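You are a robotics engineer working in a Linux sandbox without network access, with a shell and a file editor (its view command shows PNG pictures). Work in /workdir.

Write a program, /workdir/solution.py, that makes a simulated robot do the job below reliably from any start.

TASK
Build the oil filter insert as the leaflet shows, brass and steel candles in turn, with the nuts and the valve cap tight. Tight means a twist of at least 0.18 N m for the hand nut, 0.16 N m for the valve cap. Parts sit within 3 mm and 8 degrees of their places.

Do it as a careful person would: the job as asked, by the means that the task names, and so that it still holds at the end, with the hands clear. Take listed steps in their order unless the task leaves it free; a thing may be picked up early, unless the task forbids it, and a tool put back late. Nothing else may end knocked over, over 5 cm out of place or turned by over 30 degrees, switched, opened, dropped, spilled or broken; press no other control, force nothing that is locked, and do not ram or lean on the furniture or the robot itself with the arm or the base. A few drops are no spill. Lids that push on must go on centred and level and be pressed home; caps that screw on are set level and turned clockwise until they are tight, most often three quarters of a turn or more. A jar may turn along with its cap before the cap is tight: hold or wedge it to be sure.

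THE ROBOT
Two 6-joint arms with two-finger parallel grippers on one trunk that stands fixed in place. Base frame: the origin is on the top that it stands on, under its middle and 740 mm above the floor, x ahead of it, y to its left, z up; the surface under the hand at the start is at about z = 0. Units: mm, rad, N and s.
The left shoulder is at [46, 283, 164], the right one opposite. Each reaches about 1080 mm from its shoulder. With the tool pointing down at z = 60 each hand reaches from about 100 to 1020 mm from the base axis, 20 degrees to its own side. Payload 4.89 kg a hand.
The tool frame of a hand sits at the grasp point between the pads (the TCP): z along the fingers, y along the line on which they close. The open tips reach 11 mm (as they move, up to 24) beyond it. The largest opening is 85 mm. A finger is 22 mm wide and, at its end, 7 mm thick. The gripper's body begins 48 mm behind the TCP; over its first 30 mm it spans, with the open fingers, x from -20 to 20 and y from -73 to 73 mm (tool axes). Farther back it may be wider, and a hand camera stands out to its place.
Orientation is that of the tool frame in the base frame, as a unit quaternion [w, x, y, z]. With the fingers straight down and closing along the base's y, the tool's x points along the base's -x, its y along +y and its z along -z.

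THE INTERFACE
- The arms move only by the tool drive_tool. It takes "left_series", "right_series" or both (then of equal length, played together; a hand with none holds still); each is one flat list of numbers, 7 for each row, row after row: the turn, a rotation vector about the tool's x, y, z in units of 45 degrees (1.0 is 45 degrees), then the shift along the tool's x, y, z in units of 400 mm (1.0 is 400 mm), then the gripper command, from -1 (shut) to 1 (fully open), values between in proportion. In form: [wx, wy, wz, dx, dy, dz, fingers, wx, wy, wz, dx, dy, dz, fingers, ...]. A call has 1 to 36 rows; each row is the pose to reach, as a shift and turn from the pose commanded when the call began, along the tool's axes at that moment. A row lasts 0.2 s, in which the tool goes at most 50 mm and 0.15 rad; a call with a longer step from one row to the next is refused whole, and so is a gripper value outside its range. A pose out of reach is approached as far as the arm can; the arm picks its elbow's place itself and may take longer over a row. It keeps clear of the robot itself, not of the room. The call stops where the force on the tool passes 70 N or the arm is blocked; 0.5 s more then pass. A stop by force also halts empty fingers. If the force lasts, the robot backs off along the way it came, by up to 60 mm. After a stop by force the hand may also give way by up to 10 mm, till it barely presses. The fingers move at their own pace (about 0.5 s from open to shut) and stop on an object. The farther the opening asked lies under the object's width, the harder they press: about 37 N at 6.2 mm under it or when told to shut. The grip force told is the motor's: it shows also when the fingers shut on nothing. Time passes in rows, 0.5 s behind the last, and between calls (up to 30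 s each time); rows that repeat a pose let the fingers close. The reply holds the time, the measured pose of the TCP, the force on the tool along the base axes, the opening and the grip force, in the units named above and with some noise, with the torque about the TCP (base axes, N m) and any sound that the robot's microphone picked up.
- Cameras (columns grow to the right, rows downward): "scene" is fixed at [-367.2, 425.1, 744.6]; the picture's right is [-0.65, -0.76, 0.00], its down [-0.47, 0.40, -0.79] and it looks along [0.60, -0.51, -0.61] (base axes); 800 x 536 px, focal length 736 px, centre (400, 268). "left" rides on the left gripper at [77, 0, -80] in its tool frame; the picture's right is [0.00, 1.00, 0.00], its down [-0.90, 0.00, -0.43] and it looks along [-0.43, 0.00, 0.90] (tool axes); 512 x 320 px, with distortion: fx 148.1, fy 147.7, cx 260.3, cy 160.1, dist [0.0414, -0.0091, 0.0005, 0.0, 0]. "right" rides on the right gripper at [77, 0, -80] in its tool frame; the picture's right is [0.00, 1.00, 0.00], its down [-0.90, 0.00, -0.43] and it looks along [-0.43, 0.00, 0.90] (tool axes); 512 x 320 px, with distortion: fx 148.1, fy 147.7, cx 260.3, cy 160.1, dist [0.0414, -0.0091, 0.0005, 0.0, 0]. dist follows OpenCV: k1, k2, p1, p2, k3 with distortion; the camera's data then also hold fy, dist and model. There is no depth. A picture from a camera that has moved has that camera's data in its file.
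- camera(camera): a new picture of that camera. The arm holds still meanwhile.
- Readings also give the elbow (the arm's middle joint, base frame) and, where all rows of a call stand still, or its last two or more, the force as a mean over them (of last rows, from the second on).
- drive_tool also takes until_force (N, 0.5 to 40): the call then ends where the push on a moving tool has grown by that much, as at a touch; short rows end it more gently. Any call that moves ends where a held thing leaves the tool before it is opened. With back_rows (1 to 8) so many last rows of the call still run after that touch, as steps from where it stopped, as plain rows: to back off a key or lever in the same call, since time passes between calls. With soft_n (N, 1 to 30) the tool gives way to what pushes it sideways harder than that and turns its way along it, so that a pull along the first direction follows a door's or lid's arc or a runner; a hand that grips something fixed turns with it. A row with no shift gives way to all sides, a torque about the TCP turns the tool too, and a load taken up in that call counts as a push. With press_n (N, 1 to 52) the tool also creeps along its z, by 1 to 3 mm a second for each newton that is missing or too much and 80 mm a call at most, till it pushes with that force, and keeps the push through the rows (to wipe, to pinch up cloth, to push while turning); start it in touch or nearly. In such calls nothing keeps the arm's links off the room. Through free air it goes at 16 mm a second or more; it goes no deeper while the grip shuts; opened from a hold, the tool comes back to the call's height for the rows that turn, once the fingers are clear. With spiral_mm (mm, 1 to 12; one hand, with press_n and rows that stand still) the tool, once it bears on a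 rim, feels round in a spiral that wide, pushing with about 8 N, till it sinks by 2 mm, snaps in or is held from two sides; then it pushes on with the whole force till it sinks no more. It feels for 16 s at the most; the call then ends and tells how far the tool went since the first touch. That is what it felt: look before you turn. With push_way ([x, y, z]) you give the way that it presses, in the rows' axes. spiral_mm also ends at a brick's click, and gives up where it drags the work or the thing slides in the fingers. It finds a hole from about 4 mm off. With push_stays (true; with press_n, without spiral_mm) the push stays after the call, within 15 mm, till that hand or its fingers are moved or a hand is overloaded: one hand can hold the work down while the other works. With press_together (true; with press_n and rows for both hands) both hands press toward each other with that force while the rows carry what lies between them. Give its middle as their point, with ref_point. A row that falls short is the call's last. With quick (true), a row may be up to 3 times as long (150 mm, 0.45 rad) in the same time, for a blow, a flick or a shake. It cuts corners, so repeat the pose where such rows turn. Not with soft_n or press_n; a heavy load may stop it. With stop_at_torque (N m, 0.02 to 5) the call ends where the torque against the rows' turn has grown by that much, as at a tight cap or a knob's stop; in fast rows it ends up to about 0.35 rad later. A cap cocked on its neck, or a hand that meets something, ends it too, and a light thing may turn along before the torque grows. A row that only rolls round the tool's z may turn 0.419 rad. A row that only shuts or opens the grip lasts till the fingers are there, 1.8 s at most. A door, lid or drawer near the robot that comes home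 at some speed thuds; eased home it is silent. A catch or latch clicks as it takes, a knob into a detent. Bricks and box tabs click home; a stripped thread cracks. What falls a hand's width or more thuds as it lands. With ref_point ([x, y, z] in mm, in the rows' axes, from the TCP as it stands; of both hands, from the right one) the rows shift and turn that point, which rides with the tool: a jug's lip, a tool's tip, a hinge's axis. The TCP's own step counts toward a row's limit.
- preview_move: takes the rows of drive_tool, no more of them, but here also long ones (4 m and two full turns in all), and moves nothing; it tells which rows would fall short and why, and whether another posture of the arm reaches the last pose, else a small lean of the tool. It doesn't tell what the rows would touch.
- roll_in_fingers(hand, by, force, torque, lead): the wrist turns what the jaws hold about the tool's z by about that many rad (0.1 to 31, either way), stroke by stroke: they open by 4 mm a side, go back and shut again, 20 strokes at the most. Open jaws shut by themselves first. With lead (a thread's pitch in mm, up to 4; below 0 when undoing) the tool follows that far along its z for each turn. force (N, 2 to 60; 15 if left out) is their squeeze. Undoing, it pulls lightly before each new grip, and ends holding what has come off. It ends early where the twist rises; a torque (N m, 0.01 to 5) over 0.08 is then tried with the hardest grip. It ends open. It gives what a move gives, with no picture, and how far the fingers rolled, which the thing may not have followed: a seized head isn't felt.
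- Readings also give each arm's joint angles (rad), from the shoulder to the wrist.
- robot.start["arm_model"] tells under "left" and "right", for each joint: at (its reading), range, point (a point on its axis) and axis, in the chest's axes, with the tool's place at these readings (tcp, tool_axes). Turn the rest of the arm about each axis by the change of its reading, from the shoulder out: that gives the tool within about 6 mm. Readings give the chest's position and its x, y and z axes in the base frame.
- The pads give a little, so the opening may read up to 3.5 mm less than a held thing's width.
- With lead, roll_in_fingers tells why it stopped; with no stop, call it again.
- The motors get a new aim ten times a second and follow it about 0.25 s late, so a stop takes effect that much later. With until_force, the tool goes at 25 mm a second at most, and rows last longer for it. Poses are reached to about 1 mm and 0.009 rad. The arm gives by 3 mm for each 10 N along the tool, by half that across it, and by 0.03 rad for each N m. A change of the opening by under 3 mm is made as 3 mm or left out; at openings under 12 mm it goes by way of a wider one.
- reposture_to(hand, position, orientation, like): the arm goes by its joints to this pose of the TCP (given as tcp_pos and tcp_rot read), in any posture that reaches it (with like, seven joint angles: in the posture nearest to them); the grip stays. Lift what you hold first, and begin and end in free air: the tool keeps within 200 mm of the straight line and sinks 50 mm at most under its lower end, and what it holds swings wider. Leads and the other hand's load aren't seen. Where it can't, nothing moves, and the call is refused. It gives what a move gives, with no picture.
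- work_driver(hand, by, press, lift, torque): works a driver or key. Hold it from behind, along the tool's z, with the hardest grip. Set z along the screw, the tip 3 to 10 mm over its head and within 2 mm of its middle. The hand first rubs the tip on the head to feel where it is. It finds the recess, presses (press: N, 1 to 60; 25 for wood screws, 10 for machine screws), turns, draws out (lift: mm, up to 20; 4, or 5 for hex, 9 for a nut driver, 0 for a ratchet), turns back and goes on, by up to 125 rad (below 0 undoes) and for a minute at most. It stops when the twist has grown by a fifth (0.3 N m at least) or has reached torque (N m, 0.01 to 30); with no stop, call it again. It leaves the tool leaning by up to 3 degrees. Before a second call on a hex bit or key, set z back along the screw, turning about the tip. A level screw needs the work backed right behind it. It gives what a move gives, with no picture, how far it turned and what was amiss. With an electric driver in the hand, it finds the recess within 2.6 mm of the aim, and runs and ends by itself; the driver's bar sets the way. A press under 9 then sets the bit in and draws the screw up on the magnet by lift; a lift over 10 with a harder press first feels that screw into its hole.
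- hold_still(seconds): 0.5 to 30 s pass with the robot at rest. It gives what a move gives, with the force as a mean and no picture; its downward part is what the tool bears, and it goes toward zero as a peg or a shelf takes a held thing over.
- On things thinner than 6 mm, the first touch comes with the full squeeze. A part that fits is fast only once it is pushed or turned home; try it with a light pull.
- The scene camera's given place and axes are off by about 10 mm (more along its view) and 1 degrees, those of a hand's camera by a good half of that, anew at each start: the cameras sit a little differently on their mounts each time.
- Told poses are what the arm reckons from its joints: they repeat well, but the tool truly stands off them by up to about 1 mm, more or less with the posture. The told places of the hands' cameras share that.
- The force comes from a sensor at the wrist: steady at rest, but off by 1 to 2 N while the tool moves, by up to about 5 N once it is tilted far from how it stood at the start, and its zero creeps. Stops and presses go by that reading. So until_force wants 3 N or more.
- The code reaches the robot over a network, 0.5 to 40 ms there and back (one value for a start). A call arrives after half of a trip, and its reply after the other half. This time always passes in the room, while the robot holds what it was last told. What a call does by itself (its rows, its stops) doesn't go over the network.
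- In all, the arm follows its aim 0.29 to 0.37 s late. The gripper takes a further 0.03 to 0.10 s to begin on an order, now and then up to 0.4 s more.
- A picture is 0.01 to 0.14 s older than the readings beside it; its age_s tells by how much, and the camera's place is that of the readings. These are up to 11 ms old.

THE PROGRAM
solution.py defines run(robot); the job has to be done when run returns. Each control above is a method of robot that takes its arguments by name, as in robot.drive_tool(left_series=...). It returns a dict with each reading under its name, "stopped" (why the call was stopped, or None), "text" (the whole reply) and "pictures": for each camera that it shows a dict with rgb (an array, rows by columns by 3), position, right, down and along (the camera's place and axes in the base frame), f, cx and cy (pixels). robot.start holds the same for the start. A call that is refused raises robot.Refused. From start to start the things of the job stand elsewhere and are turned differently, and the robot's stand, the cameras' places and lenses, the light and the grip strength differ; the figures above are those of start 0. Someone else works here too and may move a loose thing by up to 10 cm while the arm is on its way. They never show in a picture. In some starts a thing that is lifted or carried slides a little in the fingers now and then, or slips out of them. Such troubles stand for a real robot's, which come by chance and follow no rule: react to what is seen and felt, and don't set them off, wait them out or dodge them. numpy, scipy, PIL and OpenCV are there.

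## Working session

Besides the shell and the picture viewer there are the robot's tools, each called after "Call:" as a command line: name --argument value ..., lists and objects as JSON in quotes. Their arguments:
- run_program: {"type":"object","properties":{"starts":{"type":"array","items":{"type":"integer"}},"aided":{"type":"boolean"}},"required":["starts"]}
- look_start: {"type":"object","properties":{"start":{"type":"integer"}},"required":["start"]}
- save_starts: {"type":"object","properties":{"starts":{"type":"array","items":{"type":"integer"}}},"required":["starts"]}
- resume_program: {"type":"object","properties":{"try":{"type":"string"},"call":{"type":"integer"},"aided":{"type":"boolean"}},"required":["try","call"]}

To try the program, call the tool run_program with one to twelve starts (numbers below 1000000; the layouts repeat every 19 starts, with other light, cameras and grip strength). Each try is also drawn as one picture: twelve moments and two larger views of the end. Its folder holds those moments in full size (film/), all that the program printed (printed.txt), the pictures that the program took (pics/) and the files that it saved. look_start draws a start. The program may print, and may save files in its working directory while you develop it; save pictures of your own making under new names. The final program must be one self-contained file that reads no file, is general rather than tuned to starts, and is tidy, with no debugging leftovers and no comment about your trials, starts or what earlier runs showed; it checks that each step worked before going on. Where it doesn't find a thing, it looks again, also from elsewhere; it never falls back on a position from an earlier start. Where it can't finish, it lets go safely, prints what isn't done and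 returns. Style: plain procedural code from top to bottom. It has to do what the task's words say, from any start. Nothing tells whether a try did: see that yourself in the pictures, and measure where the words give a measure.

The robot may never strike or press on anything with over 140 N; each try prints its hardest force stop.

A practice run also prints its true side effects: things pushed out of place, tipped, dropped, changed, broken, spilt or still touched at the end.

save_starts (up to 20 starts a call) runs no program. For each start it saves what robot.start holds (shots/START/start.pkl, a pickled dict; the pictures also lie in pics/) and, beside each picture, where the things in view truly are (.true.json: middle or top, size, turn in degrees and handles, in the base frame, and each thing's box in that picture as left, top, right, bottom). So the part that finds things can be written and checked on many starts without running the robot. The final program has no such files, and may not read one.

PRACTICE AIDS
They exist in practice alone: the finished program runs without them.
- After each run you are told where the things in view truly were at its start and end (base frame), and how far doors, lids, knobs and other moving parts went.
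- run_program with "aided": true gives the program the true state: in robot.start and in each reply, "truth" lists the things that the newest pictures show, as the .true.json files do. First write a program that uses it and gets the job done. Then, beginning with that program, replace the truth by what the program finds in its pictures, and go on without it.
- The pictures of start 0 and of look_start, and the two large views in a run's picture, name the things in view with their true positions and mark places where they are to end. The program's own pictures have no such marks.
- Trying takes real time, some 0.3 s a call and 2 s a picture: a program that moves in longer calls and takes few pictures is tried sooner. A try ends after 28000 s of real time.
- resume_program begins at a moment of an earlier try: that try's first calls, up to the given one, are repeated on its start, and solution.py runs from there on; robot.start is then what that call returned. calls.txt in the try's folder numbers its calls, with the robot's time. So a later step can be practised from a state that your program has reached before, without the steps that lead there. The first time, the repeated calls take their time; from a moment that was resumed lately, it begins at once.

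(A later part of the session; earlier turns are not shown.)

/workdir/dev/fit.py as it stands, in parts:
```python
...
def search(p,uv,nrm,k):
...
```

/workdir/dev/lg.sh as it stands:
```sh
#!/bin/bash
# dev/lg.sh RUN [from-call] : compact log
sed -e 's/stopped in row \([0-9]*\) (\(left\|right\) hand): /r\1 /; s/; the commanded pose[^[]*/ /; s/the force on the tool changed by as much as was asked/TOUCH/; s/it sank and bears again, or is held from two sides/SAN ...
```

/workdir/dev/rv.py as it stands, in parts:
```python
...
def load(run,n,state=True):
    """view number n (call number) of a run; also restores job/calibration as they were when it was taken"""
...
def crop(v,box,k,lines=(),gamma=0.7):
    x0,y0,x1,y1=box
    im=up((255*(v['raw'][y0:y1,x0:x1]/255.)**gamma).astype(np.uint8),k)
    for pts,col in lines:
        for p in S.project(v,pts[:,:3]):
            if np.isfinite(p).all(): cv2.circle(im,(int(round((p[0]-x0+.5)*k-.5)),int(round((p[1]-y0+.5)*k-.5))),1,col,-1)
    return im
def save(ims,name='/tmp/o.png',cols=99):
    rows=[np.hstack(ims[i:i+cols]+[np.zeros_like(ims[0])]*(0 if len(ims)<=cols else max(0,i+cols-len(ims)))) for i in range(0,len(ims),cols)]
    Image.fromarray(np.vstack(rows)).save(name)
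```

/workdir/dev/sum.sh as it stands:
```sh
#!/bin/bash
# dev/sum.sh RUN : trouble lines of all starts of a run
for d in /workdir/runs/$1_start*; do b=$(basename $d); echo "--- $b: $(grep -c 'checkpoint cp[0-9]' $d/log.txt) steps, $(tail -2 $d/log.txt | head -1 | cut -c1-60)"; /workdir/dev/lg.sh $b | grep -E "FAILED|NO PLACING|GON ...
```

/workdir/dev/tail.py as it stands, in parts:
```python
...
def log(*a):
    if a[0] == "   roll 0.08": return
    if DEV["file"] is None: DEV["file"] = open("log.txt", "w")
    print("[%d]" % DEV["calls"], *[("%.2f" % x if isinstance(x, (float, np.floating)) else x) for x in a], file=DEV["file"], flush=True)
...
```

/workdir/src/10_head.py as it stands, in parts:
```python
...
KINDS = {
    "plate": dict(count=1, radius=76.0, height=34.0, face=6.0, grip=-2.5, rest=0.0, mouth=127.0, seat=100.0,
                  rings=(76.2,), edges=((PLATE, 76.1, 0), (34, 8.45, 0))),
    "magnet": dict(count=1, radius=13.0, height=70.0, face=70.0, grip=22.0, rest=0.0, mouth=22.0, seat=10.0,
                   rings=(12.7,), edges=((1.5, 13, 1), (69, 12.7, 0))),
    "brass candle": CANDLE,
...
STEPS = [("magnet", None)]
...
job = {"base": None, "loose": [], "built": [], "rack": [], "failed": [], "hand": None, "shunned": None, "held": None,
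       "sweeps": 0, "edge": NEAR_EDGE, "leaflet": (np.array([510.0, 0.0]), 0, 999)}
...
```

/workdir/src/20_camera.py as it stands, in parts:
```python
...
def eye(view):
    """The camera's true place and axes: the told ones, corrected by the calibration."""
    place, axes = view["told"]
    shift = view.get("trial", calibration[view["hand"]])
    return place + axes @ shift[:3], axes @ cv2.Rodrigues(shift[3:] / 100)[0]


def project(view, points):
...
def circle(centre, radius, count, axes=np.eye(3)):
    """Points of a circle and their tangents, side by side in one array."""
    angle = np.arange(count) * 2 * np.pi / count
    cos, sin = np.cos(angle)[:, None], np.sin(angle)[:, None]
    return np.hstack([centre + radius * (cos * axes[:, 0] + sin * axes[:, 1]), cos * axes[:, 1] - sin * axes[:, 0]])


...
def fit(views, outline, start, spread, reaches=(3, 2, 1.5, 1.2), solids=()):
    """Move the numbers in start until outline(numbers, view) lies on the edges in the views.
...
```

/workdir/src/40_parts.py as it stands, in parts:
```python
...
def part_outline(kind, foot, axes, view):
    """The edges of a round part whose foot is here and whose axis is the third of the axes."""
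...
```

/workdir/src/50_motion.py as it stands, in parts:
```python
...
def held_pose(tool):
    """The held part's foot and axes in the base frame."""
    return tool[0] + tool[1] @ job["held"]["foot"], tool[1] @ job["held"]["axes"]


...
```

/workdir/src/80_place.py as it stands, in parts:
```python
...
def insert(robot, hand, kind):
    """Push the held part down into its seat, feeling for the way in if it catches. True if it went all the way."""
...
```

```bash
cd /workdir && N=5 dev/sum.sh 027; echo; W=200 dev/lg.sh 027_start48 | grep -n -B8 -A6 "70 N\|force on the tool passed\|N " | grep -v "   roll" | head -50
```

```text
--- 027_start38: 20 steps, [669] end clock 1061.40 real 2156
[243] DROPPED
--- 027_start40: 20 steps, [712] end clock 1161.20 real 2277
[179] PICK FAILED True 9.90
[279] held spacer [-0.04 0.23 0.05 0.01 -0.1 0. ] 0.39 SLID [ 0.04 0.16 20.3 0.23 -0.31 0. ] 0.70
[279] PLACE FAILED 17.60 [351.6 51.1 237.7]
[313] PICK FAILED True 23.70
--- 027_start41: 18 steps, [790] end clock 1215.50 real 1857
[322] PICK FAILED False 33.80
[568] held poppet [-0.09 -0.05 -0.12 0. -0. 0. ] 0.39 SLID [ 0.22 0.03 10.57 -0.04 -8.59 0. ] 0.74
[568] PLACE FAILED 15.80 [ 283.1 -137.8 191. ]
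[581] PICK FAILED False 27.70
[603] PICK FAILED True 0.00
--- 027_start43: 20 steps, [624] end clock 1019.00 real 1913
--- 027_start44: 20 steps, [605] end clock 1054.10 real 2004
--- 027_start45: 20 steps, [619] end clock 1048.00 real 2190
--- 027_start47: 20 steps, [704] end clock 1186.20 real 2269
[269] PICK FAILED False 40.70
--- 027_start48: 14 steps, [551] end clock 811.90 real 1024
[350] PLACE FAILED 21.30 [ 206.1 -168. 142.4]
[365] EXTRA {'stops so far': '1, the hardest at 85 N'}
[365] PICK FAILED True 0.00
[366] EXTRA {'stops so far': '1, the hardest at 85 N'}
[367] EXTRA {'stops so far': '1, the hardest at 85 N'}
--- 027_start51: 20 steps, [756] end clock 1249.70 real 2091
[203] DROPPED
[226] EXTRA {'heard': 'thud'}
[228] DROPPED
[334] PICK FAILED False 40.50
[548] DROPPED
--- 027_start56: 20 steps, [956] end clock 1704.10 real 3414
[223] held spacer [ 0.25 0.42 0.7 -0.02 0.07 0. ] 0.43 SLID [ 0.35 0.38 19.72 -0.39 0.07 0. ] 0.94
[223] PLACE FAILED 17.10 [309.1 -79.6 238.2]
[391] PICK FAILED True 0.00
[484] EXTRA {'heard': 'thud'}
[486] DROPPED
```

```bash
cd /workdir && W=200 dev/lg.sh 027_start48 | awk '/cp12/{f=1} f' | head -75
```

```text
[317] == checkpoint cp12.pkl clock 485.40 real 691
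[318] grasp washer [468.53 -68.26] None right [86.45 0. 0. ] 34.00 score 9.68 refused 0
[320] seen [-1.2 -0.28] None 0.55
[322] seen [0.52 0.39] None 0.78
[324] shut 22.10 31.80 [-0.23 0. 23. ]
[326] place washer 120 12 gap 2.20
[328] held washer [-0.02 -0.17 -0.04 0. -0.01 0. ] 0.77 other [-0.01 -0.16 -0.02 0.03 -0.29 0. ] 0.77
[328] filter [ 0.02 -0.04 0.1 ] 0.81
[329] off [ 123.21 -120.65 131.34]
[330] first [ 123.61 -120.55 111.54] [-0.3, 0.5, -1.0]
[331] second [ 123.29 -120.58 107.13] [-1.1, -1.0, 3.1]
[335] seated washer [ 123.37 -121.09 106. ] 1.00
[335] filter [0.32 0.03 0.02] 0.75
[335] == checkpoint cp13.pkl clock 513.70 real 746
[336] grasp washer [ 468.06 -178.77] None right [94.3 0. 0. ] 34.00 score 9.48 refused 0
[338] seen [-0.55 0.45] None 0.71
[340] seen [1.45 0.65] None 0.77
[342] shut 22.10 31.90 [ 0.29 0. 23.1 ]
[344] place washer 240 112 gap 2.20
[346] held washer [ 0.14 0. 0.4 -0. -0.03 0. ] 0.80 other [-0.2 0.02 1.18 -0.05 -2.93 0. ] 0.83
[346] filter [-0.51 0.68 -0.31] 0.73
[347] off [ 207.57 -167.71 131.6 ]
[348] stop right [ 207.11 -167.93 134.5 112.34 -0.04 0.25] [ 207.5 -167.1 147.2] r10 TOUCH [-1.1, 0.7, -1.0]
[348] first [ 207.73 -167.49 123.7 ] [-1.1, 0.7, -1.0]
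[349] EXTRA {'the right tool went since the first touch': [-0.9, -0.5, -1.0]}
[349] SPIRAL r3 SANK [ 206.78 -168.29 119.31] [-0.1, 0.5, 0.2] 539.70
[350] stop right [ 206.2 -168. 128.99 111.7 0.12 1.05] [ 206.1 -168. 142.4] r3 TOUCH [-0.6, -0.1, -1.0]
[350] second [ 206.68 -168.29 118.91] [-0.6, -0.1, -1.0]
[350] PLACE FAILED 21.30 [ 206.1 -168. 142.4]
[355] stop right [ 339.73 -139.67 20.5 115.37 -0.04 0.25] [ 339.7 -139.8 24.7] r17 TOUCH [-0.6, 0.4, -1.0]
[355] set down {'kind': 'washer', 'place': array([ 340., -140.]), 'rest': 0.0, 'way': None} [ 339.73 -139.67 23.5 115.37 -0.04 0.25] [ 339.84 -140.17 1.2 ] True
[359] grasp washer [ 340. -140.] None right [145.37 0. 0. ] 34.00 score 14.00 refused 0
[361] seen [ 0.17 -1.59] None 0.75
[363] seen [-0.12 0.05] None 0.63
[365] EXTRA {'stops so far': '1, the hardest at 85 N'}
[365] PICK FAILED True 0.00
[366] EXTRA {'stops so far': '1, the hardest at 85 N'}
[367] EXTRA {'stops so far': '1, the hardest at 85 N'}
[368] EXTRA {'stops so far': '1, the hardest at 85 N'}
[370] EXTRA {'stops so far': '1, the hardest at 85 N'}
[373] EXTRA {'stops so far': '1, the hardest at 85 N'}
[376] EXTRA {'stops so far': '1, the hardest at 85 N'}
[379] EXTRA {'stops so far': '1, the hardest at 85 N'}
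[380] found washer [ 349.56 -126.61] 0.00 None 0.63
[380] stock: missing {}
[381] grasp washer [ 349.56 -126.61] None right [-93.45 0. 0. ] 34.00 score 14.08 refused 0
[382] EXTRA {'stops so far': '1, the hardest at 85 N'}
[383] seen [-3.46 6.51] None 0.23
[384] EXTRA {'stops so far': '1, the hardest at 85 N'}
[385] seen [2.84 0.94] None 0.30
[385] PICK FAILED False 33.90
[386] EXTRA {'stops so far': '1, the hardest at 85 N'}
[387] EXTRA {'stops so far': '1, the hardest at 85 N'}
[388] EXTRA {'stops so far': '1, the hardest at 85 N'}
[390] EXTRA {'stops so far': '1, the hardest at 85 N'}
[393] EXTRA {'stops so far': '1, the hardest at 85 N'}
[396] EXTRA {'stops so far': '1, the hardest at 85 N'}
[399] EXTRA {'stops so far': '1, the hardest at 85 N'}
[400] found washer [ 349.4 -126.49] 0.00 None 0.57
[400] stock: missing {}
[401] grasp washer [ 349.4 -126.49] None right [136.58 0. 0. ] 34.00 score 14.09 refused 0
[402] EXTRA {'stops so far': '1, the hardest at 85 N'}
[403] seen [ 5.58 -0.91] None 0.40
[404] EXTRA {'stops so far': '1, the hardest at 85 N'}
[405] seen [ 0.41 -2.14] None 0.41
[406] EXTRA {'stops so far': '1, the hardest at 85 N'}
[407] EXTRA {'stops so far': '1, the hardest at 85 N'}
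[407] shut 21.60 31.50 [ 0.33 0. 24.9 ]
[408] EXTRA {'stops so far': '1, the hardest at 85 N'}
[409] place washer 240 133 gap 4.00
[410] EXTRA {'stops so far': '1, the hardest at 85 N'}
[411] held washer [ 0.36 0.01 1.04 -0. 0.1 0. ] 0.33 other [ 0.09 0.06 2.3 -0.02 -2.66 0. ] 0.34
[411] filter [ 0.37 -0.28 -0.42] 0.72
[412] EXTRA {'stops so far': '1, the hardest at 85 N'}
[412] off [ 207.28 -168.62 130.96]
```

```bash
cd /workdir && sed -i "s/| grep -vE \"EXTRA \\\\{'(taken|/| grep -vE \"EXTRA \\\\{'(stops so far|taken|/" dev/lg.sh && W=170 dev/lg.sh 027_start48 412 | grep -v "stock:" | head -70; cat > /tmp/t4.py <<'E'
import sys; sys.path.insert(0,'/workdir/dev')
from rv import *
ims=[]
for n in (346,361,363,383,385,403,405,411):
    v=load('027_start48',n)
    at=np.r_[340,-140,2] if 346<n<411 else S.held_pose(v['tool'])[0]
    q=S.project(v,at[None])[0].astype(int); x0=np.clip(q[0]-45,0,422); y0=np.clip(q[1]-45,0,230)
    ims.append(crop(v,(x0,y0,x0+90,y0+90),3))
save(ims,cols=4)
E
python3 /tmp/t4.py
```

```text
[412] off [ 207.28 -168.62 130.96]
[413] first [ 206.81 -167.43 112.26] [-4.5, 3.3, 3.0]
[414] stop right [ 207.02 -168.36 131.44 132.53 -0.35 0.02] [ 206.6 -167.3 137.7] r3 TOUCH [-0.9, 0.0, -0.4]
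[414] second [ 206.86 -167.51 111.76] [-0.9, 0.0, -0.4]
[414] PLACE FAILED 21.30 [ 206.6 -167.3 137.7]
[419] stop right [ 339.56 -139.69 22.94 145.37 -0.35 0.02] [ 339.8 -139.6 31.5] r15 TOUCH [-0.6, 0.2, -0.1]
[419] set down {'kind': 'washer', 'place': array([ 340., -140.]), 'rest': 0.0, 'way': None} [ 339.56 -139.69 25.94 145.37 -0.35 0.02] [ 340.25 -139.86 5.56] True
[423] grasp washer [ 340. -140.] None right [85.37 0. 0. ] 34.00 score 13.29 refused 0
[425] seen [-1.48 0.69] None 0.24
[427] seen [-0.72 -1.52] None 0.27
[427] PICK FAILED False 34.40
[442] found washer [ 343.1 -143.57] 0.00 None 0.69
[443] grasp washer [ 343.1 -143.57] None right [-65.32 15. 0. ] 34.00 score 11.11 refused 0
[445] seen [-0.95 -0.13] None 0.62
[447] seen [1.45 0.47] None 0.50
[449] PICK FAILED True 0.00
[464] found washer [ 341.81 -142.85] 0.00 None 0.65
[465] grasp washer [ 341.81 -142.85] None right [54.86 15. 0. ] 34.00 score 11.10 refused 0
[467] seen [-0.33 0.04] None 0.74
[469] seen [0.12 0.1 ] None 0.50
[471] PICK FAILED True 0.00
[486] found washer [ 340.96 -142.54] 0.00 None 0.66
[487] grasp washer [ 340.96 -142.54] None right [-125.04 -15. 0. ] 34.00 score 10.90 refused 0
[489] seen [5.4 0.04] None 0.36
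[491] seen [0.78 0.35] None 0.26
[491] PICK FAILED False 33.90
[506] found washer [ 340.94 -142.57] 0.00 None 0.71
[507] grasp washer [ 340.94 -142.57] None right [154.95 -15. 0. ] 34.00 score 11.10 refused 0
[509] seen [-0.14 0.38] None 0.73
[511] seen [-0.14 -0.2 ] None 0.80
[513] PICK FAILED True 0.00
[528] found washer [ 340.2 -142.06] 0.00 None 0.66
[529] grasp washer [ 340.2 -142.06] None right [-64.93 25. 0. ] 34.00 score 9.11 refused 0
[531] seen [-0.05 -0.37] None 0.78
[533] seen [0.99 0.28] None 0.65
[535] PICK FAILED True 0.00
[550] found washer [ 340.15 -138.72] 0.00 None 0.66
[551] end clock 811.90 real 1024
[551] == checkpoint cpend.pkl clock 811.90 real 1024
```

View /tmp/o.png

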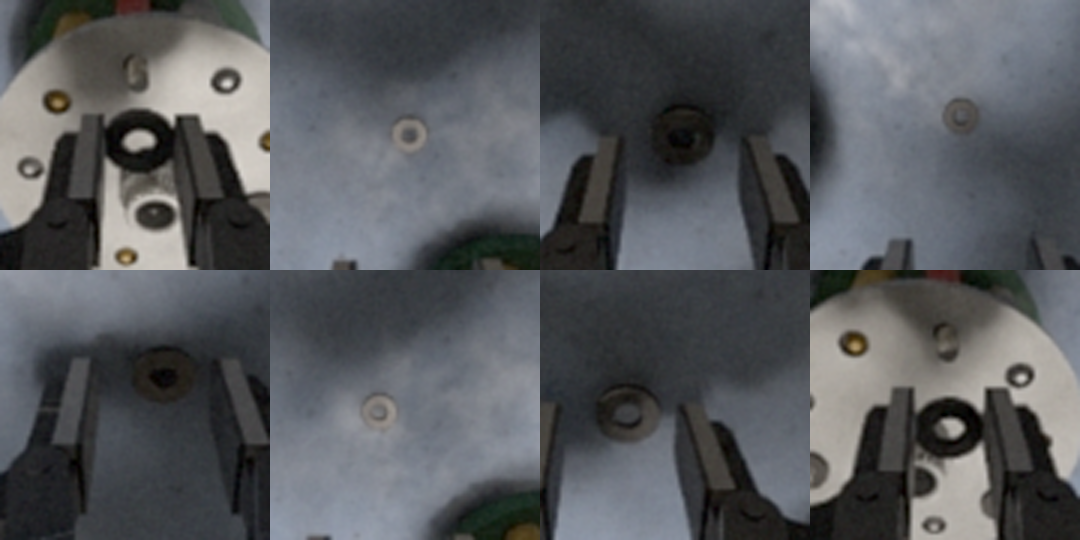

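```bash
cd /workdir && W=170 dev/lg.sh 027_start41 | awk '/cp17/{f=1} f' | grep -v "stock: missing {}" | head -64
```

```text
[557] == checkpoint cp17.pkl clock 910.50 real 1630
[558] grasp poppet [310.25 241.42] None left [-9.88 0. 0. ] 28.00 score 14.93 refused 0
[560] seen [-0.37 0.2 ] None 0.92
[562] seen [0.29 0.05] None 0.86
[564] shut 15.80 35.90 [ 1.61 0. 32.4 ]
[566] place poppet None -6 gap 21.60
[568] held poppet [-0.09 -0.05 -0.12 0. -0. 0. ] 0.39 SLID [ 0.22 0.03 10.57 -0.04 -8.59 0. ] 0.74
[568] PLACE FAILED 15.80 [ 283.1 -137.8 191. ]
[573] set down {'kind': 'poppet', 'place': array([180., 40.]), 'rest': 0.0, 'way': None} [186.15 40.75 42.61 7.02 8.71 0.05] [180.04 39.95 -2.89] True
[577] grasp poppet [180. 40.] None left [-52.98 0. 0. ] 28.00 score 14.60 refused 0
[579] seen [-5.35 -4.13] None 0.29
[581] seen [ 2.58 -0.93] None 0.17
[581] PICK FAILED False 27.70
[596] found poppet [158.31 33.98] 0.00 None 0.73
[597] grasp poppet [158.31 33.98] None left [-186.21 0. 0. ] 28.00 score 14.11 refused 0
[599] seen [ 0.36 -0.01] None 0.71
[601] seen [ 0.67 -0.7 ] None 0.43
[603] PICK FAILED True 0.00
[618] found poppet [159.38 43.53] 0.00 None 0.72
[619] grasp poppet [159.38 43.53] None left [64.76 0. 0. ] 28.00 score 13.44 refused 0
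[621] seen [-0.27 -1.73] None 0.85
[623] seen [-0.49 -1.3 ] None 0.49
[625] shut 15.80 35.60 [-0.37 0. 33.7 ]
[627] place poppet None 64 gap 21.20
[629] held poppet [ 0.04 -0.08 0.18 0. 0.01 0. ] 0.22 SLID [ 0.1 -0.17 8.16 -0.04 9.23 0. ] 0.68
[629] PLACE FAILED 15.80 [ 281.2 -138.8 191.8]
[633] EXTRA {'heard': 'thud'}
[633] stop left [178.05 36.12 71.55 67.02 -9.01 0.17] [177.2 36.4 151.6] r7 the held thing left the tool [-0.2, -0.7, 0.7]
[633] set down {'kind': 'poppet', 'place': array([180., 40.]), 'rest': 0.0, 'way': None} [178.05 36.12 41.55 67.02 -9.01 0.17] [179.27 40.04 110.04] False
[637] DROPPED
[649] found poppet [252.07 97.84] 0.00 None 0.64
[650] grasp poppet [252.07 97.84] None left [-188.43 0. 0. ] 28.00 score 14.00 refused 0
[652] seen [1.78 0.41] None 0.73
[654] seen [2.55 0.87] None 0.48
[656] PICK FAILED True 18.70
[671] found poppet [254.85 99.37] 0.00 None 0.73
[672] grasp poppet [254.85 99.37] None left [-37.95 0. 0. ] 28.00 score 14.10 refused 0
[674] seen [-1.3 0.67] None 0.68
[676] seen [-2.34 0.48] None 0.40
[678] PICK FAILED True 19.10
[693] found poppet [255.5 98.53] 0.00 None 0.69
[694] grasp poppet [255.5 98.53] None left [-127.99 15. 0. ] 28.00 score 11.11 refused 0
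[696] seen [0.54 1.43] None 0.70
[698] seen [ 1.06 -0.07] None 0.50
[700] PICK FAILED True 19.10
[715] found poppet [253.85 98.24] 0.00 None 0.73
[716] grasp poppet [253.85 98.24] None left [51.8 15. 0. ] 28.00 score 11.10 refused 0
[718] seen [-0.54 -0.41] None 0.85
[720] seen [-0.65 0.44] None 0.67
[722] PICK FAILED True 18.40
[737] found poppet [252.22 91.01] 0.00 None 0.76
[738] grasp poppet [252.22 91.01] None left [-169.27 0. 0. ] 28.00 score 14.11 refused 0
[740] seen [2.36 0.45] None 0.75
[742] seen [ 0.34 -1.33] None 0.29
[742] PICK FAILED False 28.10
[757] found poppet [252.31 90.89] 0.00 None 0.75
[758] grasp poppet [252.31 90.89] None left [-39.28 0. 0. ] 28.00 score 14.10 refused 0
[760] seen [-1. 0.29] None 0.64
[762] seen [-3.09 1.06] None 0.43
[764] shut 17.60 36.10 [ 0.32 0. 34.6 ]
[766] place poppet None -36 gap 23.70
[768] held poppet [-0. -0.09 -0.02 -0. 0.03 0. ] 0.16 other [-0.18 0.08 -0.35 -0.01 8.19 0. ] 0.41
[768] PLACE FAILED 17.60 [ 281.7 -138.6 192.7]
[772] EXTRA {'heard': 'thud'}
```

```bash
cd /workdir && W=190 dev/lg.sh 027_start56 | awk '/cp19/{f=1} f' | grep -v "stock: missing {}" | head -60
```

```text
[724] == checkpoint cp19.pkl clock 1199.10 real 1993
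[725] grasp cap [167.08 178.28] None right [17.21 0. 0. ] 45.60 score 14.60 refused 0
[727] seen [1.23 0.58] None 0.80
[729] seen [ 0.6 -1.18] None 0.80
[731] shut 33.50 40.10 [ 0.86 -0. 31.3 ]
[733] place cap None 87 gap 15.20
[734] stop right [ 332.69 -127.8 189.3 87.42 0.13 0.1 ] [172.8 171.2 187.9] r5 the held thing left the tool [-0.4, -1.2, 0.0]
[736] DROPPED
[748] found cap [195.53 118.18] 0.00 None 0.67
[749] grasp cap [195.53 118.18] None right [62. 0. 0.] 45.60 score 14.07 refused 0
[751] seen [-0.05 2.42] None 0.98
[753] seen [ 0.74 -0.1 ] None 0.63
[755] shut 34.10 40.00 [-0.38 0. 31. ]
[757] place cap None 87 gap 15.20
[759] held cap [ 0.06 0.14 -0.14 0. 0.04 0. ] 0.86 other [ 0.1 0.12 -0.29 0.06 1.27 0. ] 0.86
[759] filter [-0.22 -0.44 0.23] 0.75
[760] off [ 332.96 -128.89 146.44]
[761] stop right [ 332.64 -129.45 156.86 87.42 0.05 -0.06] [ 332.8 -129.1 172.9] r8 TOUCH [-1.1, -0.7, 1.4]
[761] first [ 332.68 -128.79 142.04] [-1.1, -0.7, 1.4]
[762] EXTRA {'the right tool went since the first touch': [-0.1, -0.4, -0.7]}
[762] SPIRAL None [ 332.66 -129. 141.34] [0.2, 0.2, 7.0] 1269.50
[763] stop right [ 332.7 -129.4 155.86 88.54 -0.16 0.16] [ 333.1 -129.7 171.3] r3 TOUCH [0.0, -0.1, -0.8]
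[763] second [ 332.84 -129.43 140.44] [0.0, -0.1, -0.8]
[763] PLACE FAILED 34.10 [ 333.1 -129.7 171.3]
[768] stop right [180.13 -40.3 27.86 82.98 0.05 -0.06] [180.4 -40.3 28.9] r18 TOUCH [-0.2, -1.0, 1.2]
[768] set down {'kind': 'cap', 'place': array([180., -40.]), 'rest': 0.0, 'way': None} [180.13 -40.3 30.86 82.98 0.05 -0.06] [180.3 -39.98 -1.96] True
[772] grasp cap [180. -40.] None right [52.98 0. 0. ] 45.60 score 14.80 refused 0
[774] seen [ 0.22 -0.94] None 0.93
[776] seen [1.08 0.88] None 0.76
[778] shut 34.10 39.90 [ 0.4 -0. 31.1]
[780] place cap None 87 gap 15.20
[782] held cap [ 0.08 0.14 -0.05 -0. 0.05 0. ] 0.84 other [ 0.1 0.13 -0.18 -0.05 1.39 0. ] 0.89
[782] filter [ 0.08 -0.08 0.1 ] 0.75
[783] off [ 332.59 -129.63 146.55]
[784] stop right [ 332.72 -128.78 157.05 87.37 -0.05 0. ] [ 333.3 -128.9 173.1] r8 TOUCH [-0.3, -0.6, 1.4]
[784] first [ 333.09 -129.43 142.05] [-0.3, -0.6, 1.4]
[785] EXTRA {'the right tool went since the first touch': [0.1, -0.6, -0.8]}
[785] SPIRAL None [ 333.42 -129.72 141.25] [0.1, 0.5, 9.2] 1321.70
[786] stop right [ 333.4 -129.4 156.05 87. -0.33 0.32] [ 333. -129.5 172.4] r3 TOUCH [0.8, -0.6, 0.8]
[786] second [ 333.06 -129.77 141.35] [0.8, -0.6, 0.8]
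[786] PLACE FAILED 34.10 [ 333. -129.5 172.4]
[791] stop right [180.19 -39.56 28.05 82.98 -0.05 0. ] [179.8 -40.6 30.6] r18 TOUCH [-0.9, -0.6, 0.6]
[791] set down {'kind': 'cap', 'place': array([180., -40.]), 'rest': 0.0, 'way': None} [180.19 -39.56 31.05 82.98 -0.05 0. ] [179.42 -41.24 -0.45] True
[795] grasp cap [180. -40.] None right [52.98 0. 0. ] 45.60 score 14.80 refused 0
[797] seen [-0.66 -1.89] None 0.93
[799] seen [0.43 0.36] None 0.75
[801] shut 34.10 39.70 [-0.11 -0. 31.1 ]
[803] place cap None 87 gap 15.20
[805] held cap [ 0.01 0.13 -0.31 0. 0.03 0. ] 0.90 other [-0.15 0.14 -0.53 0.01 3.53 0. ] 0.91
[805] filter [ 0.13 0.08 -0.07] 0.78
[806] off [ 332.37 -129.7 145.91]
[807] stop right [ 332.74 -129.16 156.79 87.36 0.17 0.15] [ 332.6 -129.6 172.9] r8 TOUCH [-0.5, -0.5, 1.2]
[807] first [ 332.57 -129.5 142.11] [-0.5, -0.5, 1.2]
[808] EXTRA {'the right tool went since the first touch': [0.0, 0.2, -0.7]}
[808] SPIRAL None [ 332.56 -129.58 141.41] [-1.7, -0.9, 8.1] 1374.00
[809] stop right [ 332.6 -129.5 155.79 88.38 0.32 0.17] [ 333. -129.2 171.1] r4 TOUCH [-0.1, -0.5, -0.2]
[809] second [ 332.96 -129.28 140.31] [-0.1, -0.5, -0.2]
[809] PLACE FAILED 34.10 [ 333. -129.2 171.1]
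[814] set down {'kind': 'cap', 'place': array([180., -40.]), 'rest': 0.0, 'way': None} [180.04 -40.01 30.79 82.98 0.17 0.15] [179.96 -39.4 -2.59] True
[818] grasp cap [180. -40.] None right [52.98 0. 0. ] 45.60 score 14.80 refused 0
```

```bash
cd /workdir && cat > /tmp/t4.py <<'E'
import sys; sys.path.insert(0,'/workdir/dev')
from rv import *
ims=[]
def add(run,n,at=None,r=25,k=4):
    v=load(run,n)
    if at is None: at=S.held_pose(v['tool'])[0]-(0,0,-8)
    q=S.project(v,np.array(at,float)[None])[0].astype(int); x0=np.clip(q[0]-r,0,512-2*r); y0=np.clip(q[1]-r,0,320-2*r)
    ims.append(cv2.resize(crop(v,(x0,y0,x0+2*r,y0+2*r),k),(200,200),interpolation=cv2.INTER_AREA))
for n in (727,729): add('027_start56',n,(168,178,15),30)
for n in (751,753): add('027_start56',n,(196,120,15),30)
add('027_start56',759,None,45); add('027_start56',742,(196,120,15),20)
for n in (560,562): add('027_start41',n,(310,241,8),20)
add('027_start41',568,None,35)
for n in (599,601): add('027_start41',n,(159,34,8),20)
add('027_start41',623,(159,42,8),20)
add('027_start41',629,None,35)
for n in (652,654,676,698,720): add('027_start41',n,(254,98,8),20)
save(ims,cols=6)
E
ls runs/027_start56/v07[345]*; python3 /tmp/t4.py
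```

```text
runs/027_start56/v0736.pkl
runs/027_start56/v0739.pkl
runs/027_start56/v0742.pkl
runs/027_start56/v0745.pkl
runs/027_start56/v0748.pkl
runs/027_start56/v0751.pkl
runs/027_start56/v0753.pkl
runs/027_start56/v0759.pkl
```

View /tmp/o.png

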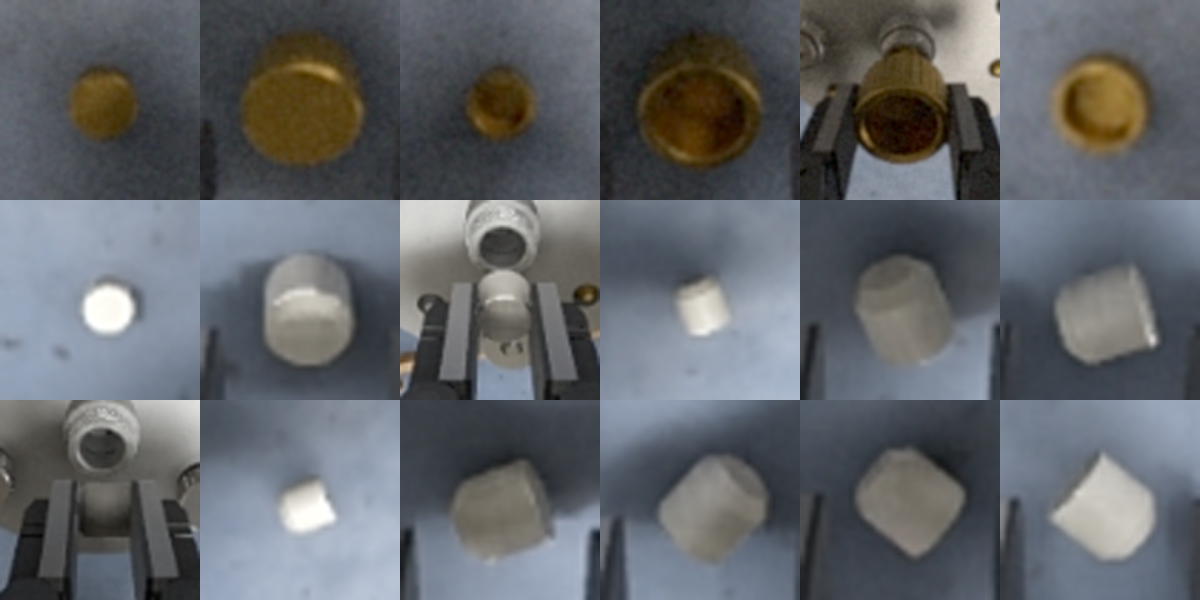

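```bash
cd /workdir && python3 - <<'E'
import re,glob,os,sys
sys.path.insert(0,'/workdir'); import solution as S
for d in sorted(glob.glob('runs/02[157]_*')):
    L=open(d+'/log.txt').read().splitlines(); n=0; seen=set()
    for i,l in enumerate(L):
        m=re.search(r'checkpoint cp(\d+)',l)
        if m: n=int(m[1])
        ev=None
        if 'left the tool' in l: ev='LEFT at '+re.findall(r'\[[^\]]*\]',l)[2]+' row '+re.search(r'row (\d+)',l)[1]
        elif ' SLID ' in l: ev='SLID '+l.split(']',2)[2][:60]
        elif 'PICK FAILED True' in l: ev='PICKFAIL w='+l.split()[-1]
        if ev and (n,ev[:4]) not in seen:
            seen.add((n,ev[:4]))
            nxt=next((x for x in L[i+1:i+25] if ' found ' in x or 'set down' in x or 'missing {\'' in x),'')
            nxt=re.sub(r'\s+',' ',nxt)
            if 'set down' in nxt: nxt='touch '+re.findall(r'\[[^\]]*\]',nxt)[-1]
            print(d[5:8],d[-2:],l.split()[0],S.STEPS[n][0],'|',re.sub(r'\s+',' ',ev),'|',nxt[:70])
E
```

```text
021 20 [107] brass candle | SLID 0.44 SLID [ 0.08 0.64 16.04 -1.12 0.15 0. ] 0.97 | touch [181.31 -39.53 0.36]
021 25 [616] spring | SLID 0.36 SLID [ -0.01 0.29 1.8 -0.02 -10.4 0. ] 0.59 | touch [180.57 40.07 -0.18]
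021 27 [206] steel candle | LEFT at [ 240.3 -259.1 113.5] row 3 | [221] found missing {'steel candle': 1}
021 27 [206] steel candle | PICKFAIL w=0.00 | [221] found missing {'steel candle': 1}
025 20 [160] steel candle | PICKFAIL w=8.40 | [175] found steel candle [ 377.84 -259.59] 0.00 None 0.72
025 34 [337] washer | LEFT at [ 442. -299.9 43.8] row 3 | [352] found washer [ 441.06 -318.22] 0.00 None 0.72
025 34 [337] washer | PICKFAIL w=0.00 | [352] found washer [ 441.06 -318.22] 0.00 None 0.72
025 37 [256] spacer | LEFT at [485.5 109.1 237.3] row 5 | [270] found spacer [486.34 112.76] 0.00 None 0.81
025 37 [364] washer | LEFT at [ 305.3 -176.3 182.9] row 14 | [378] stock: missing {'washer': 1, 'cap': 1}
027 38 [239] spacer | LEFT at [325.7 232.7 152. ] row 2 | [255] found spacer [325.75 233.05] 0.00 None 0.92
027 40 [179] steel candle | PICKFAIL w=9.90 | [194] found steel candle [298.45 -60.96] 0.00 None 0.70
027 40 [279] spacer | SLID 0.39 SLID [ 0.04 0.16 20.3 0.23 -0.31 0. ] 0.70 | touch [401.09 219.36 -0.29]
027 40 [313] plate | PICKFAIL w=23.70 | [328] found plate [ 191.08 -252.22] 0.00 None 0.94
027 41 [568] poppet | SLID 0.39 SLID [ 0.22 0.03 10.57 -0.04 -8.59 0. ] 0.74 | touch [180.04 39.95 -2.89]
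027 41 [603] poppet | PICKFAIL w=0.00 | [618] found poppet [159.38 43.53] 0.00 None 0.72
027 41 [633] poppet | LEFT at [177.2 36.4 151.6] row 7 | touch [179.27 40.04 110.04]
027 48 [365] washer | PICKFAIL w=0.00 | [380] found washer [ 349.56 -126.61] 0.00 None 0.63
027 51 [201] steel candle | LEFT at [404.8 -86.3 241.8] row 4 | [215] found steel candle [ 405.97 -145.84] 0.00 272.70 0.47
027 51 [546] nut | LEFT at [166. 55.7 184.5] row 5 | [560] found nut [116.87 30.06] 0.00 None 0.89
027 56 [223] spacer | SLID 0.43 SLID [ 0.35 0.38 19.72 -0.39 0.07 0. ] 0.94 | touch [240.17 60.46 -0.62]
027 56 [391] washer | LEFT at [ 441.4 -298.6 34.5] row 2 | [406] found washer [ 441.26 -274. ] 0.00 None 0.61
027 56 [391] washer | PICKFAIL w=0.00 | [406] found washer [ 441.26 -274. ] 0.00 None 0.61
027 56 [484] nut | LEFT at [460.6 29.2 184.8] row 6 | [498] found nut [505.89 89.08] 0.00 None 0.76
027 56 [508] nut | PICKFAIL w=0.00 | [523] found nut [506.75 88.57] 0.00 None 0.86
027 56 [585] nut | LEFT at [ 110.6 -140.3 174.1] row 4 | [601] found nut [ 158.1 -175.8] 0.00 None 0.87
027 56 [734] cap | LEFT at [172.8 171.2 187.9] row 5 | [748] found cap [195.53 118.18] 0.00 None 0.67
```

```bash
cd /workdir && grep -h "held poppet\|held spring" runs/02[157]_*/log.txt | awk '{$1=""; print}' | sed 's/  */ /g' | cut -c1-140 | sort | awk '{print}' | head -60 | awk 'NR%2==1'; cat > /tmp/t4.py <<'E'
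import sys; sys.path.insert(0,'/workdir/dev')
from rv import *
ims=[]
def held(run,n,alt=None):
    v=load(run,n); H=S.job['held']; tool,axes=v['tool']
    foot,own=H['taken']
    l,w=S.part_outline(H['kind'],tool+axes@foot,axes@own,v)
    q=S.project(v,(tool+axes@foot+(0,0,8))[None])[0].astype(int)
    box=(q[0]-24,q[1]-30,q[0]+24,q[1]+24)
    ims.append(crop(v,box,6)); ims.append(crop(v,box,6,[(l[w>0],(255,0,0))]))
held('027_start41',568)
for run in ('027_start43','027_start44','027_start38'):
    n=int(re.findall(r'\[(\d+)\] +held poppet',open(f'/workdir/runs/{run}/log.txt').read())[0]); held(run,n)
save(ims,cols=4)
E
python3 /tmp/t4.py
```

```text
 held poppet [ 0.01 0.02 0.13 -0. 0.09 0. ] 0.61 other [-0.29 0.09 0.45 -0.05 1.96 0. ] 0.79
 held poppet [ 0.04 -0.08 0.18 0. 0.01 0. ] 0.22 SLID [ 0.1 -0.17 8.16 -0.04 9.23 0. ] 0.68
 held poppet [ 0.06 0.11 0.38 -0. 0.08 0. ] 0.89 other [-0.11 0.07 0.74 -0.01 -0.92 0. ] 0.89
 held poppet [ 0.08 -0.11 0.37 -0. 0.01 0. ] 0.77 other [-0.05 -0.11 0.69 -0.04 -0.39 0. ] 0.80
 held poppet [ 0.12 0.22 0.5 -0. 0. 0. ] 0.88 other [-0.01 0.27 0.86 -0.02 -0.32 0. ] 0.84
 held poppet [-0. -0.09 -0.02 -0. 0.03 0. ] 0.16 other [-0.18 0.08 -0.35 -0.01 8.19 0. ] 0.41
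 held poppet [-0.01 0.07 0.09 -0. -0.03 0. ] 0.72 other [-0.02 -0.07 0.47 -0.02 -3.85 0. ] 0.97
 held poppet [-0.03 0.02 0.04 0. 0.01 0. ] 0.54 other [-0.17 -0.01 0.66 -0.03 -5.63 0. ] 0.78
 held poppet [-0.09 -0.05 -0.12 0. -0. 0. ] 0.39 SLID [ 0.22 0.03 10.57 -0.04 -8.59 0. ] 0.74
 held poppet [-0.13 0.11 -0.28 -0. 0.04 0. ] 0.55 other [-0.28 -0.05 0.87 0.03 7.42 0. ] 0.79
 held poppet [-0.21 0.13 -0.48 -0. -0.02 0. ] 0.60 other [-0.27 0.14 -0.79 -0.06 -0.23 0. ] 0.65
 held poppet [0.22 0.06 0.7 0. 0.12 0. ] 0.61 other [-0.17 0.06 1.2 -0.02 5.14 0. ] 0.86
 held spring [ 0.04 0.27 0.08 0.01 -0. 0. ] 0.78 other [ 0.04 0.28 0.12 0.35 -0.07 0. ] 0.78
 held spring [ 0.07 0.58 0.38 -0. -0.05 0. ] 0.67 other [-0.16 0.52 0.8 0.01 -0.33 0. ] 0.68
 held spring [ 0.1 0.1 0.22 -0. 0.01 0. ] 0.57 other [-0.09 -0. 0.66 0.06 1.22 0. ] 0.60
 held spring [ 0.18 0.18 0.6 -0. 0.04 0. ] 0.47 other [ -0.17 0.14 2.24 -0.07 -11.69 0. ] 0.60
 held spring [-0.05 -0.07 -0.03 -0. -0.01 0. ] 0.66 other [-0.2 -0.07 0.15 -0.01 1.65 0. ] 0.66
 held spring [-0.05 0.15 -0.15 -0. 0.04 0. ] 0.72 other [-0.04 0.21 -0.18 -0.14 -1.22 0. ] 0.75
 held spring [-0.24 0.24 -0.6 0. 0.12 0. ] 0.76 other [-0.13 0.26 -0.82 0.01 0.84 0. ] 0.76
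 held spring [0. 0.45 0.09 0.01 0. 0. ] 0.60 other [-0. 0.23 1.23 -0.11 -8.27 0. ] 0.66
 held spring [0.11 0.22 0.28 0. 0.06 0. ] 0.64 other [0.09 0.07 0.47 0.16 1.31 0. ] 0.74
 held spring [0.13 0.02 0.34 0.01 0.1 0. ] 0.67 other [ 0.05 -0.04 0.52 0.26 0.61 0. ] 0.70
```

View /tmp/o.png

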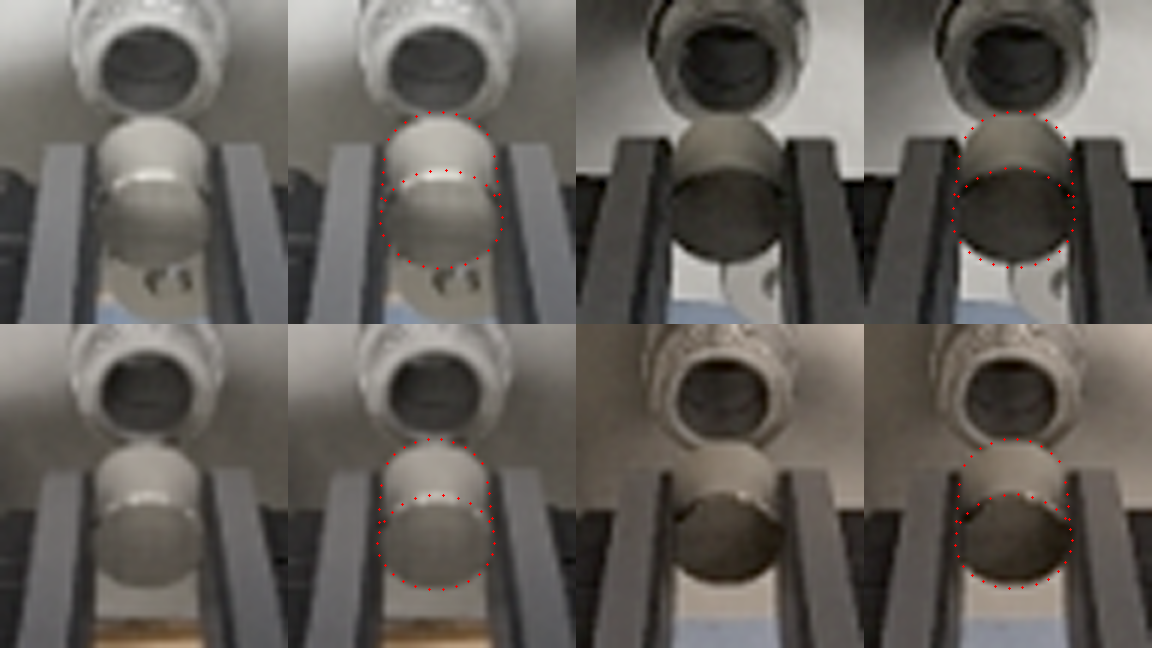

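```bash
cd /workdir && cat > dev/looks.py <<'E'
"""collect the approach looks of the runs: (run, kind, call far, call close, place at the close look, way, rest)"""
import sys; sys.path.insert(0,'/workdir/dev')
from rv import *
def approaches(pattern='02[157]_*'):
    for d in sorted(glob.glob('/workdir/runs/'+pattern)):
        run=os.path.basename(d); cur=None
        for l in open(d+'/log.txt'):
            m=re.match(r'\[(\d+)\] grasp (.*?) \[(.*?)\] (\S+) (left|right) \[(.*?)\]',l)
            if m: cur=dict(run=run,kind=m[2],place=np.array(m[3].split(),float),way=None if m[4]=='None' else float(m[4]),grasp=np.array(m[6].split(),float),calls=[],sup=[])
            m=re.match(r'\[(\d+)\] +seen \[(.*?)\] (\S+) (\S+)',l)
            if m and cur:
                cur['calls'].append(int(m[1])); cur['sup'].append(float(m[4])); cur['start']=cur.get('start',cur['place']); cur['place']=cur['place']+np.array(m[2].split(),float)
                if len(cur['calls'])==2: yield cur; cur=None
def helds(pattern='02[157]_*'):
    for d in sorted(glob.glob('/workdir/runs/'+pattern)):
        for m in re.finditer(r'\[(\d+)\] +held (.*?) \[.*?\] (\S+) (\w+) \[.*?\] (\S+)',open(d+'/log.txt').read()):
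            yield os.path.basename(d),int(m[1]),m[2],float(m[3]),m[4],float(m[5])
E
cat > /tmp/t5.py <<'E'
import sys; sys.path.insert(0,'/workdir/dev')
from looks import *
S.log=lambda *a:None
res={}
for a in approaches():
    if a['kind'] not in ('poppet','cap'): continue
    lying=a['run']=='027_start41' and a['calls'][0]>570; flipped=a['run']=='027_start56' and a['kind']=='cap' and a['calls'][0]>740
    if lying: continue
    v=load(a['run'],a['calls'][1]); K=S.KINDS[a['kind']]; keep=K['edges']
    def outline(n,view):
        if a['kind']=='poppet': K['edges']=((n[2],8,1),(16,n[3],1),(n[5],n[4],-1))
        elif flipped: K['edges']=((0.5,16.5,1),(24,n[3],0),(24,n[4],0))
        else: K['edges']=((n[2],16.8,1),(24,n[3],1),(n[5],n[4],-1))
        # keep the point counts fixed
        import types
        ls,ws=[],[]
        foot=np.r_[n[:2],0]; toward=S.eye(view)[0]-foot; b=np.arctan2(toward[1],toward[0]); f=np.cos(np.arange(40)*2*np.pi/40-b)
        for h,r,s in K['edges']: ls.append(S.circle(foot+(0,0,h),r,40)); ws.append(1.0*(s*f>=0.3*abs(s)))
        K['edges']=keep
        l,w=S.part_outline(a['kind'],foot,np.eye(3),view); k=2*len(np.arange(3,K['face']-2,3.0))
        return np.vstack(ls+[l[-k:]]),np.concatenate(ws+[w[-k:]])
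    start=(2,7.6,7.8,16) if a['kind']=='poppet' else (0,16.3,12.8,24) if flipped else (0,15.8,16.3,23.5)
    n,sup=S.fit([v],outline,np.r_[a['place'],start],(2,2,1.5,1,1,0.01),(2,1.5,1.2,1.2))
    res.setdefault((a['kind'],flipped),[]).append(np.r_[n[2:],sup])
for k,r in res.items(): print(k,len(r),np.median(r,0),np.std(r,0))
E
python3 /tmp/t5.py
```

```text
('poppet', False) 21 [ 2.69  8.29  7.79 16.    0.93] [0.36 0.49 0.17 0.   0.25]
('cap', False) 16 [ 0.22 15.59 16.54 23.5   0.87] [0.57 0.94 0.37 0.   0.07]
('cap', True) 9 [ 0.   16.2  12.28 24.    0.68] [0.   0.05 0.22 0.   0.03]
```

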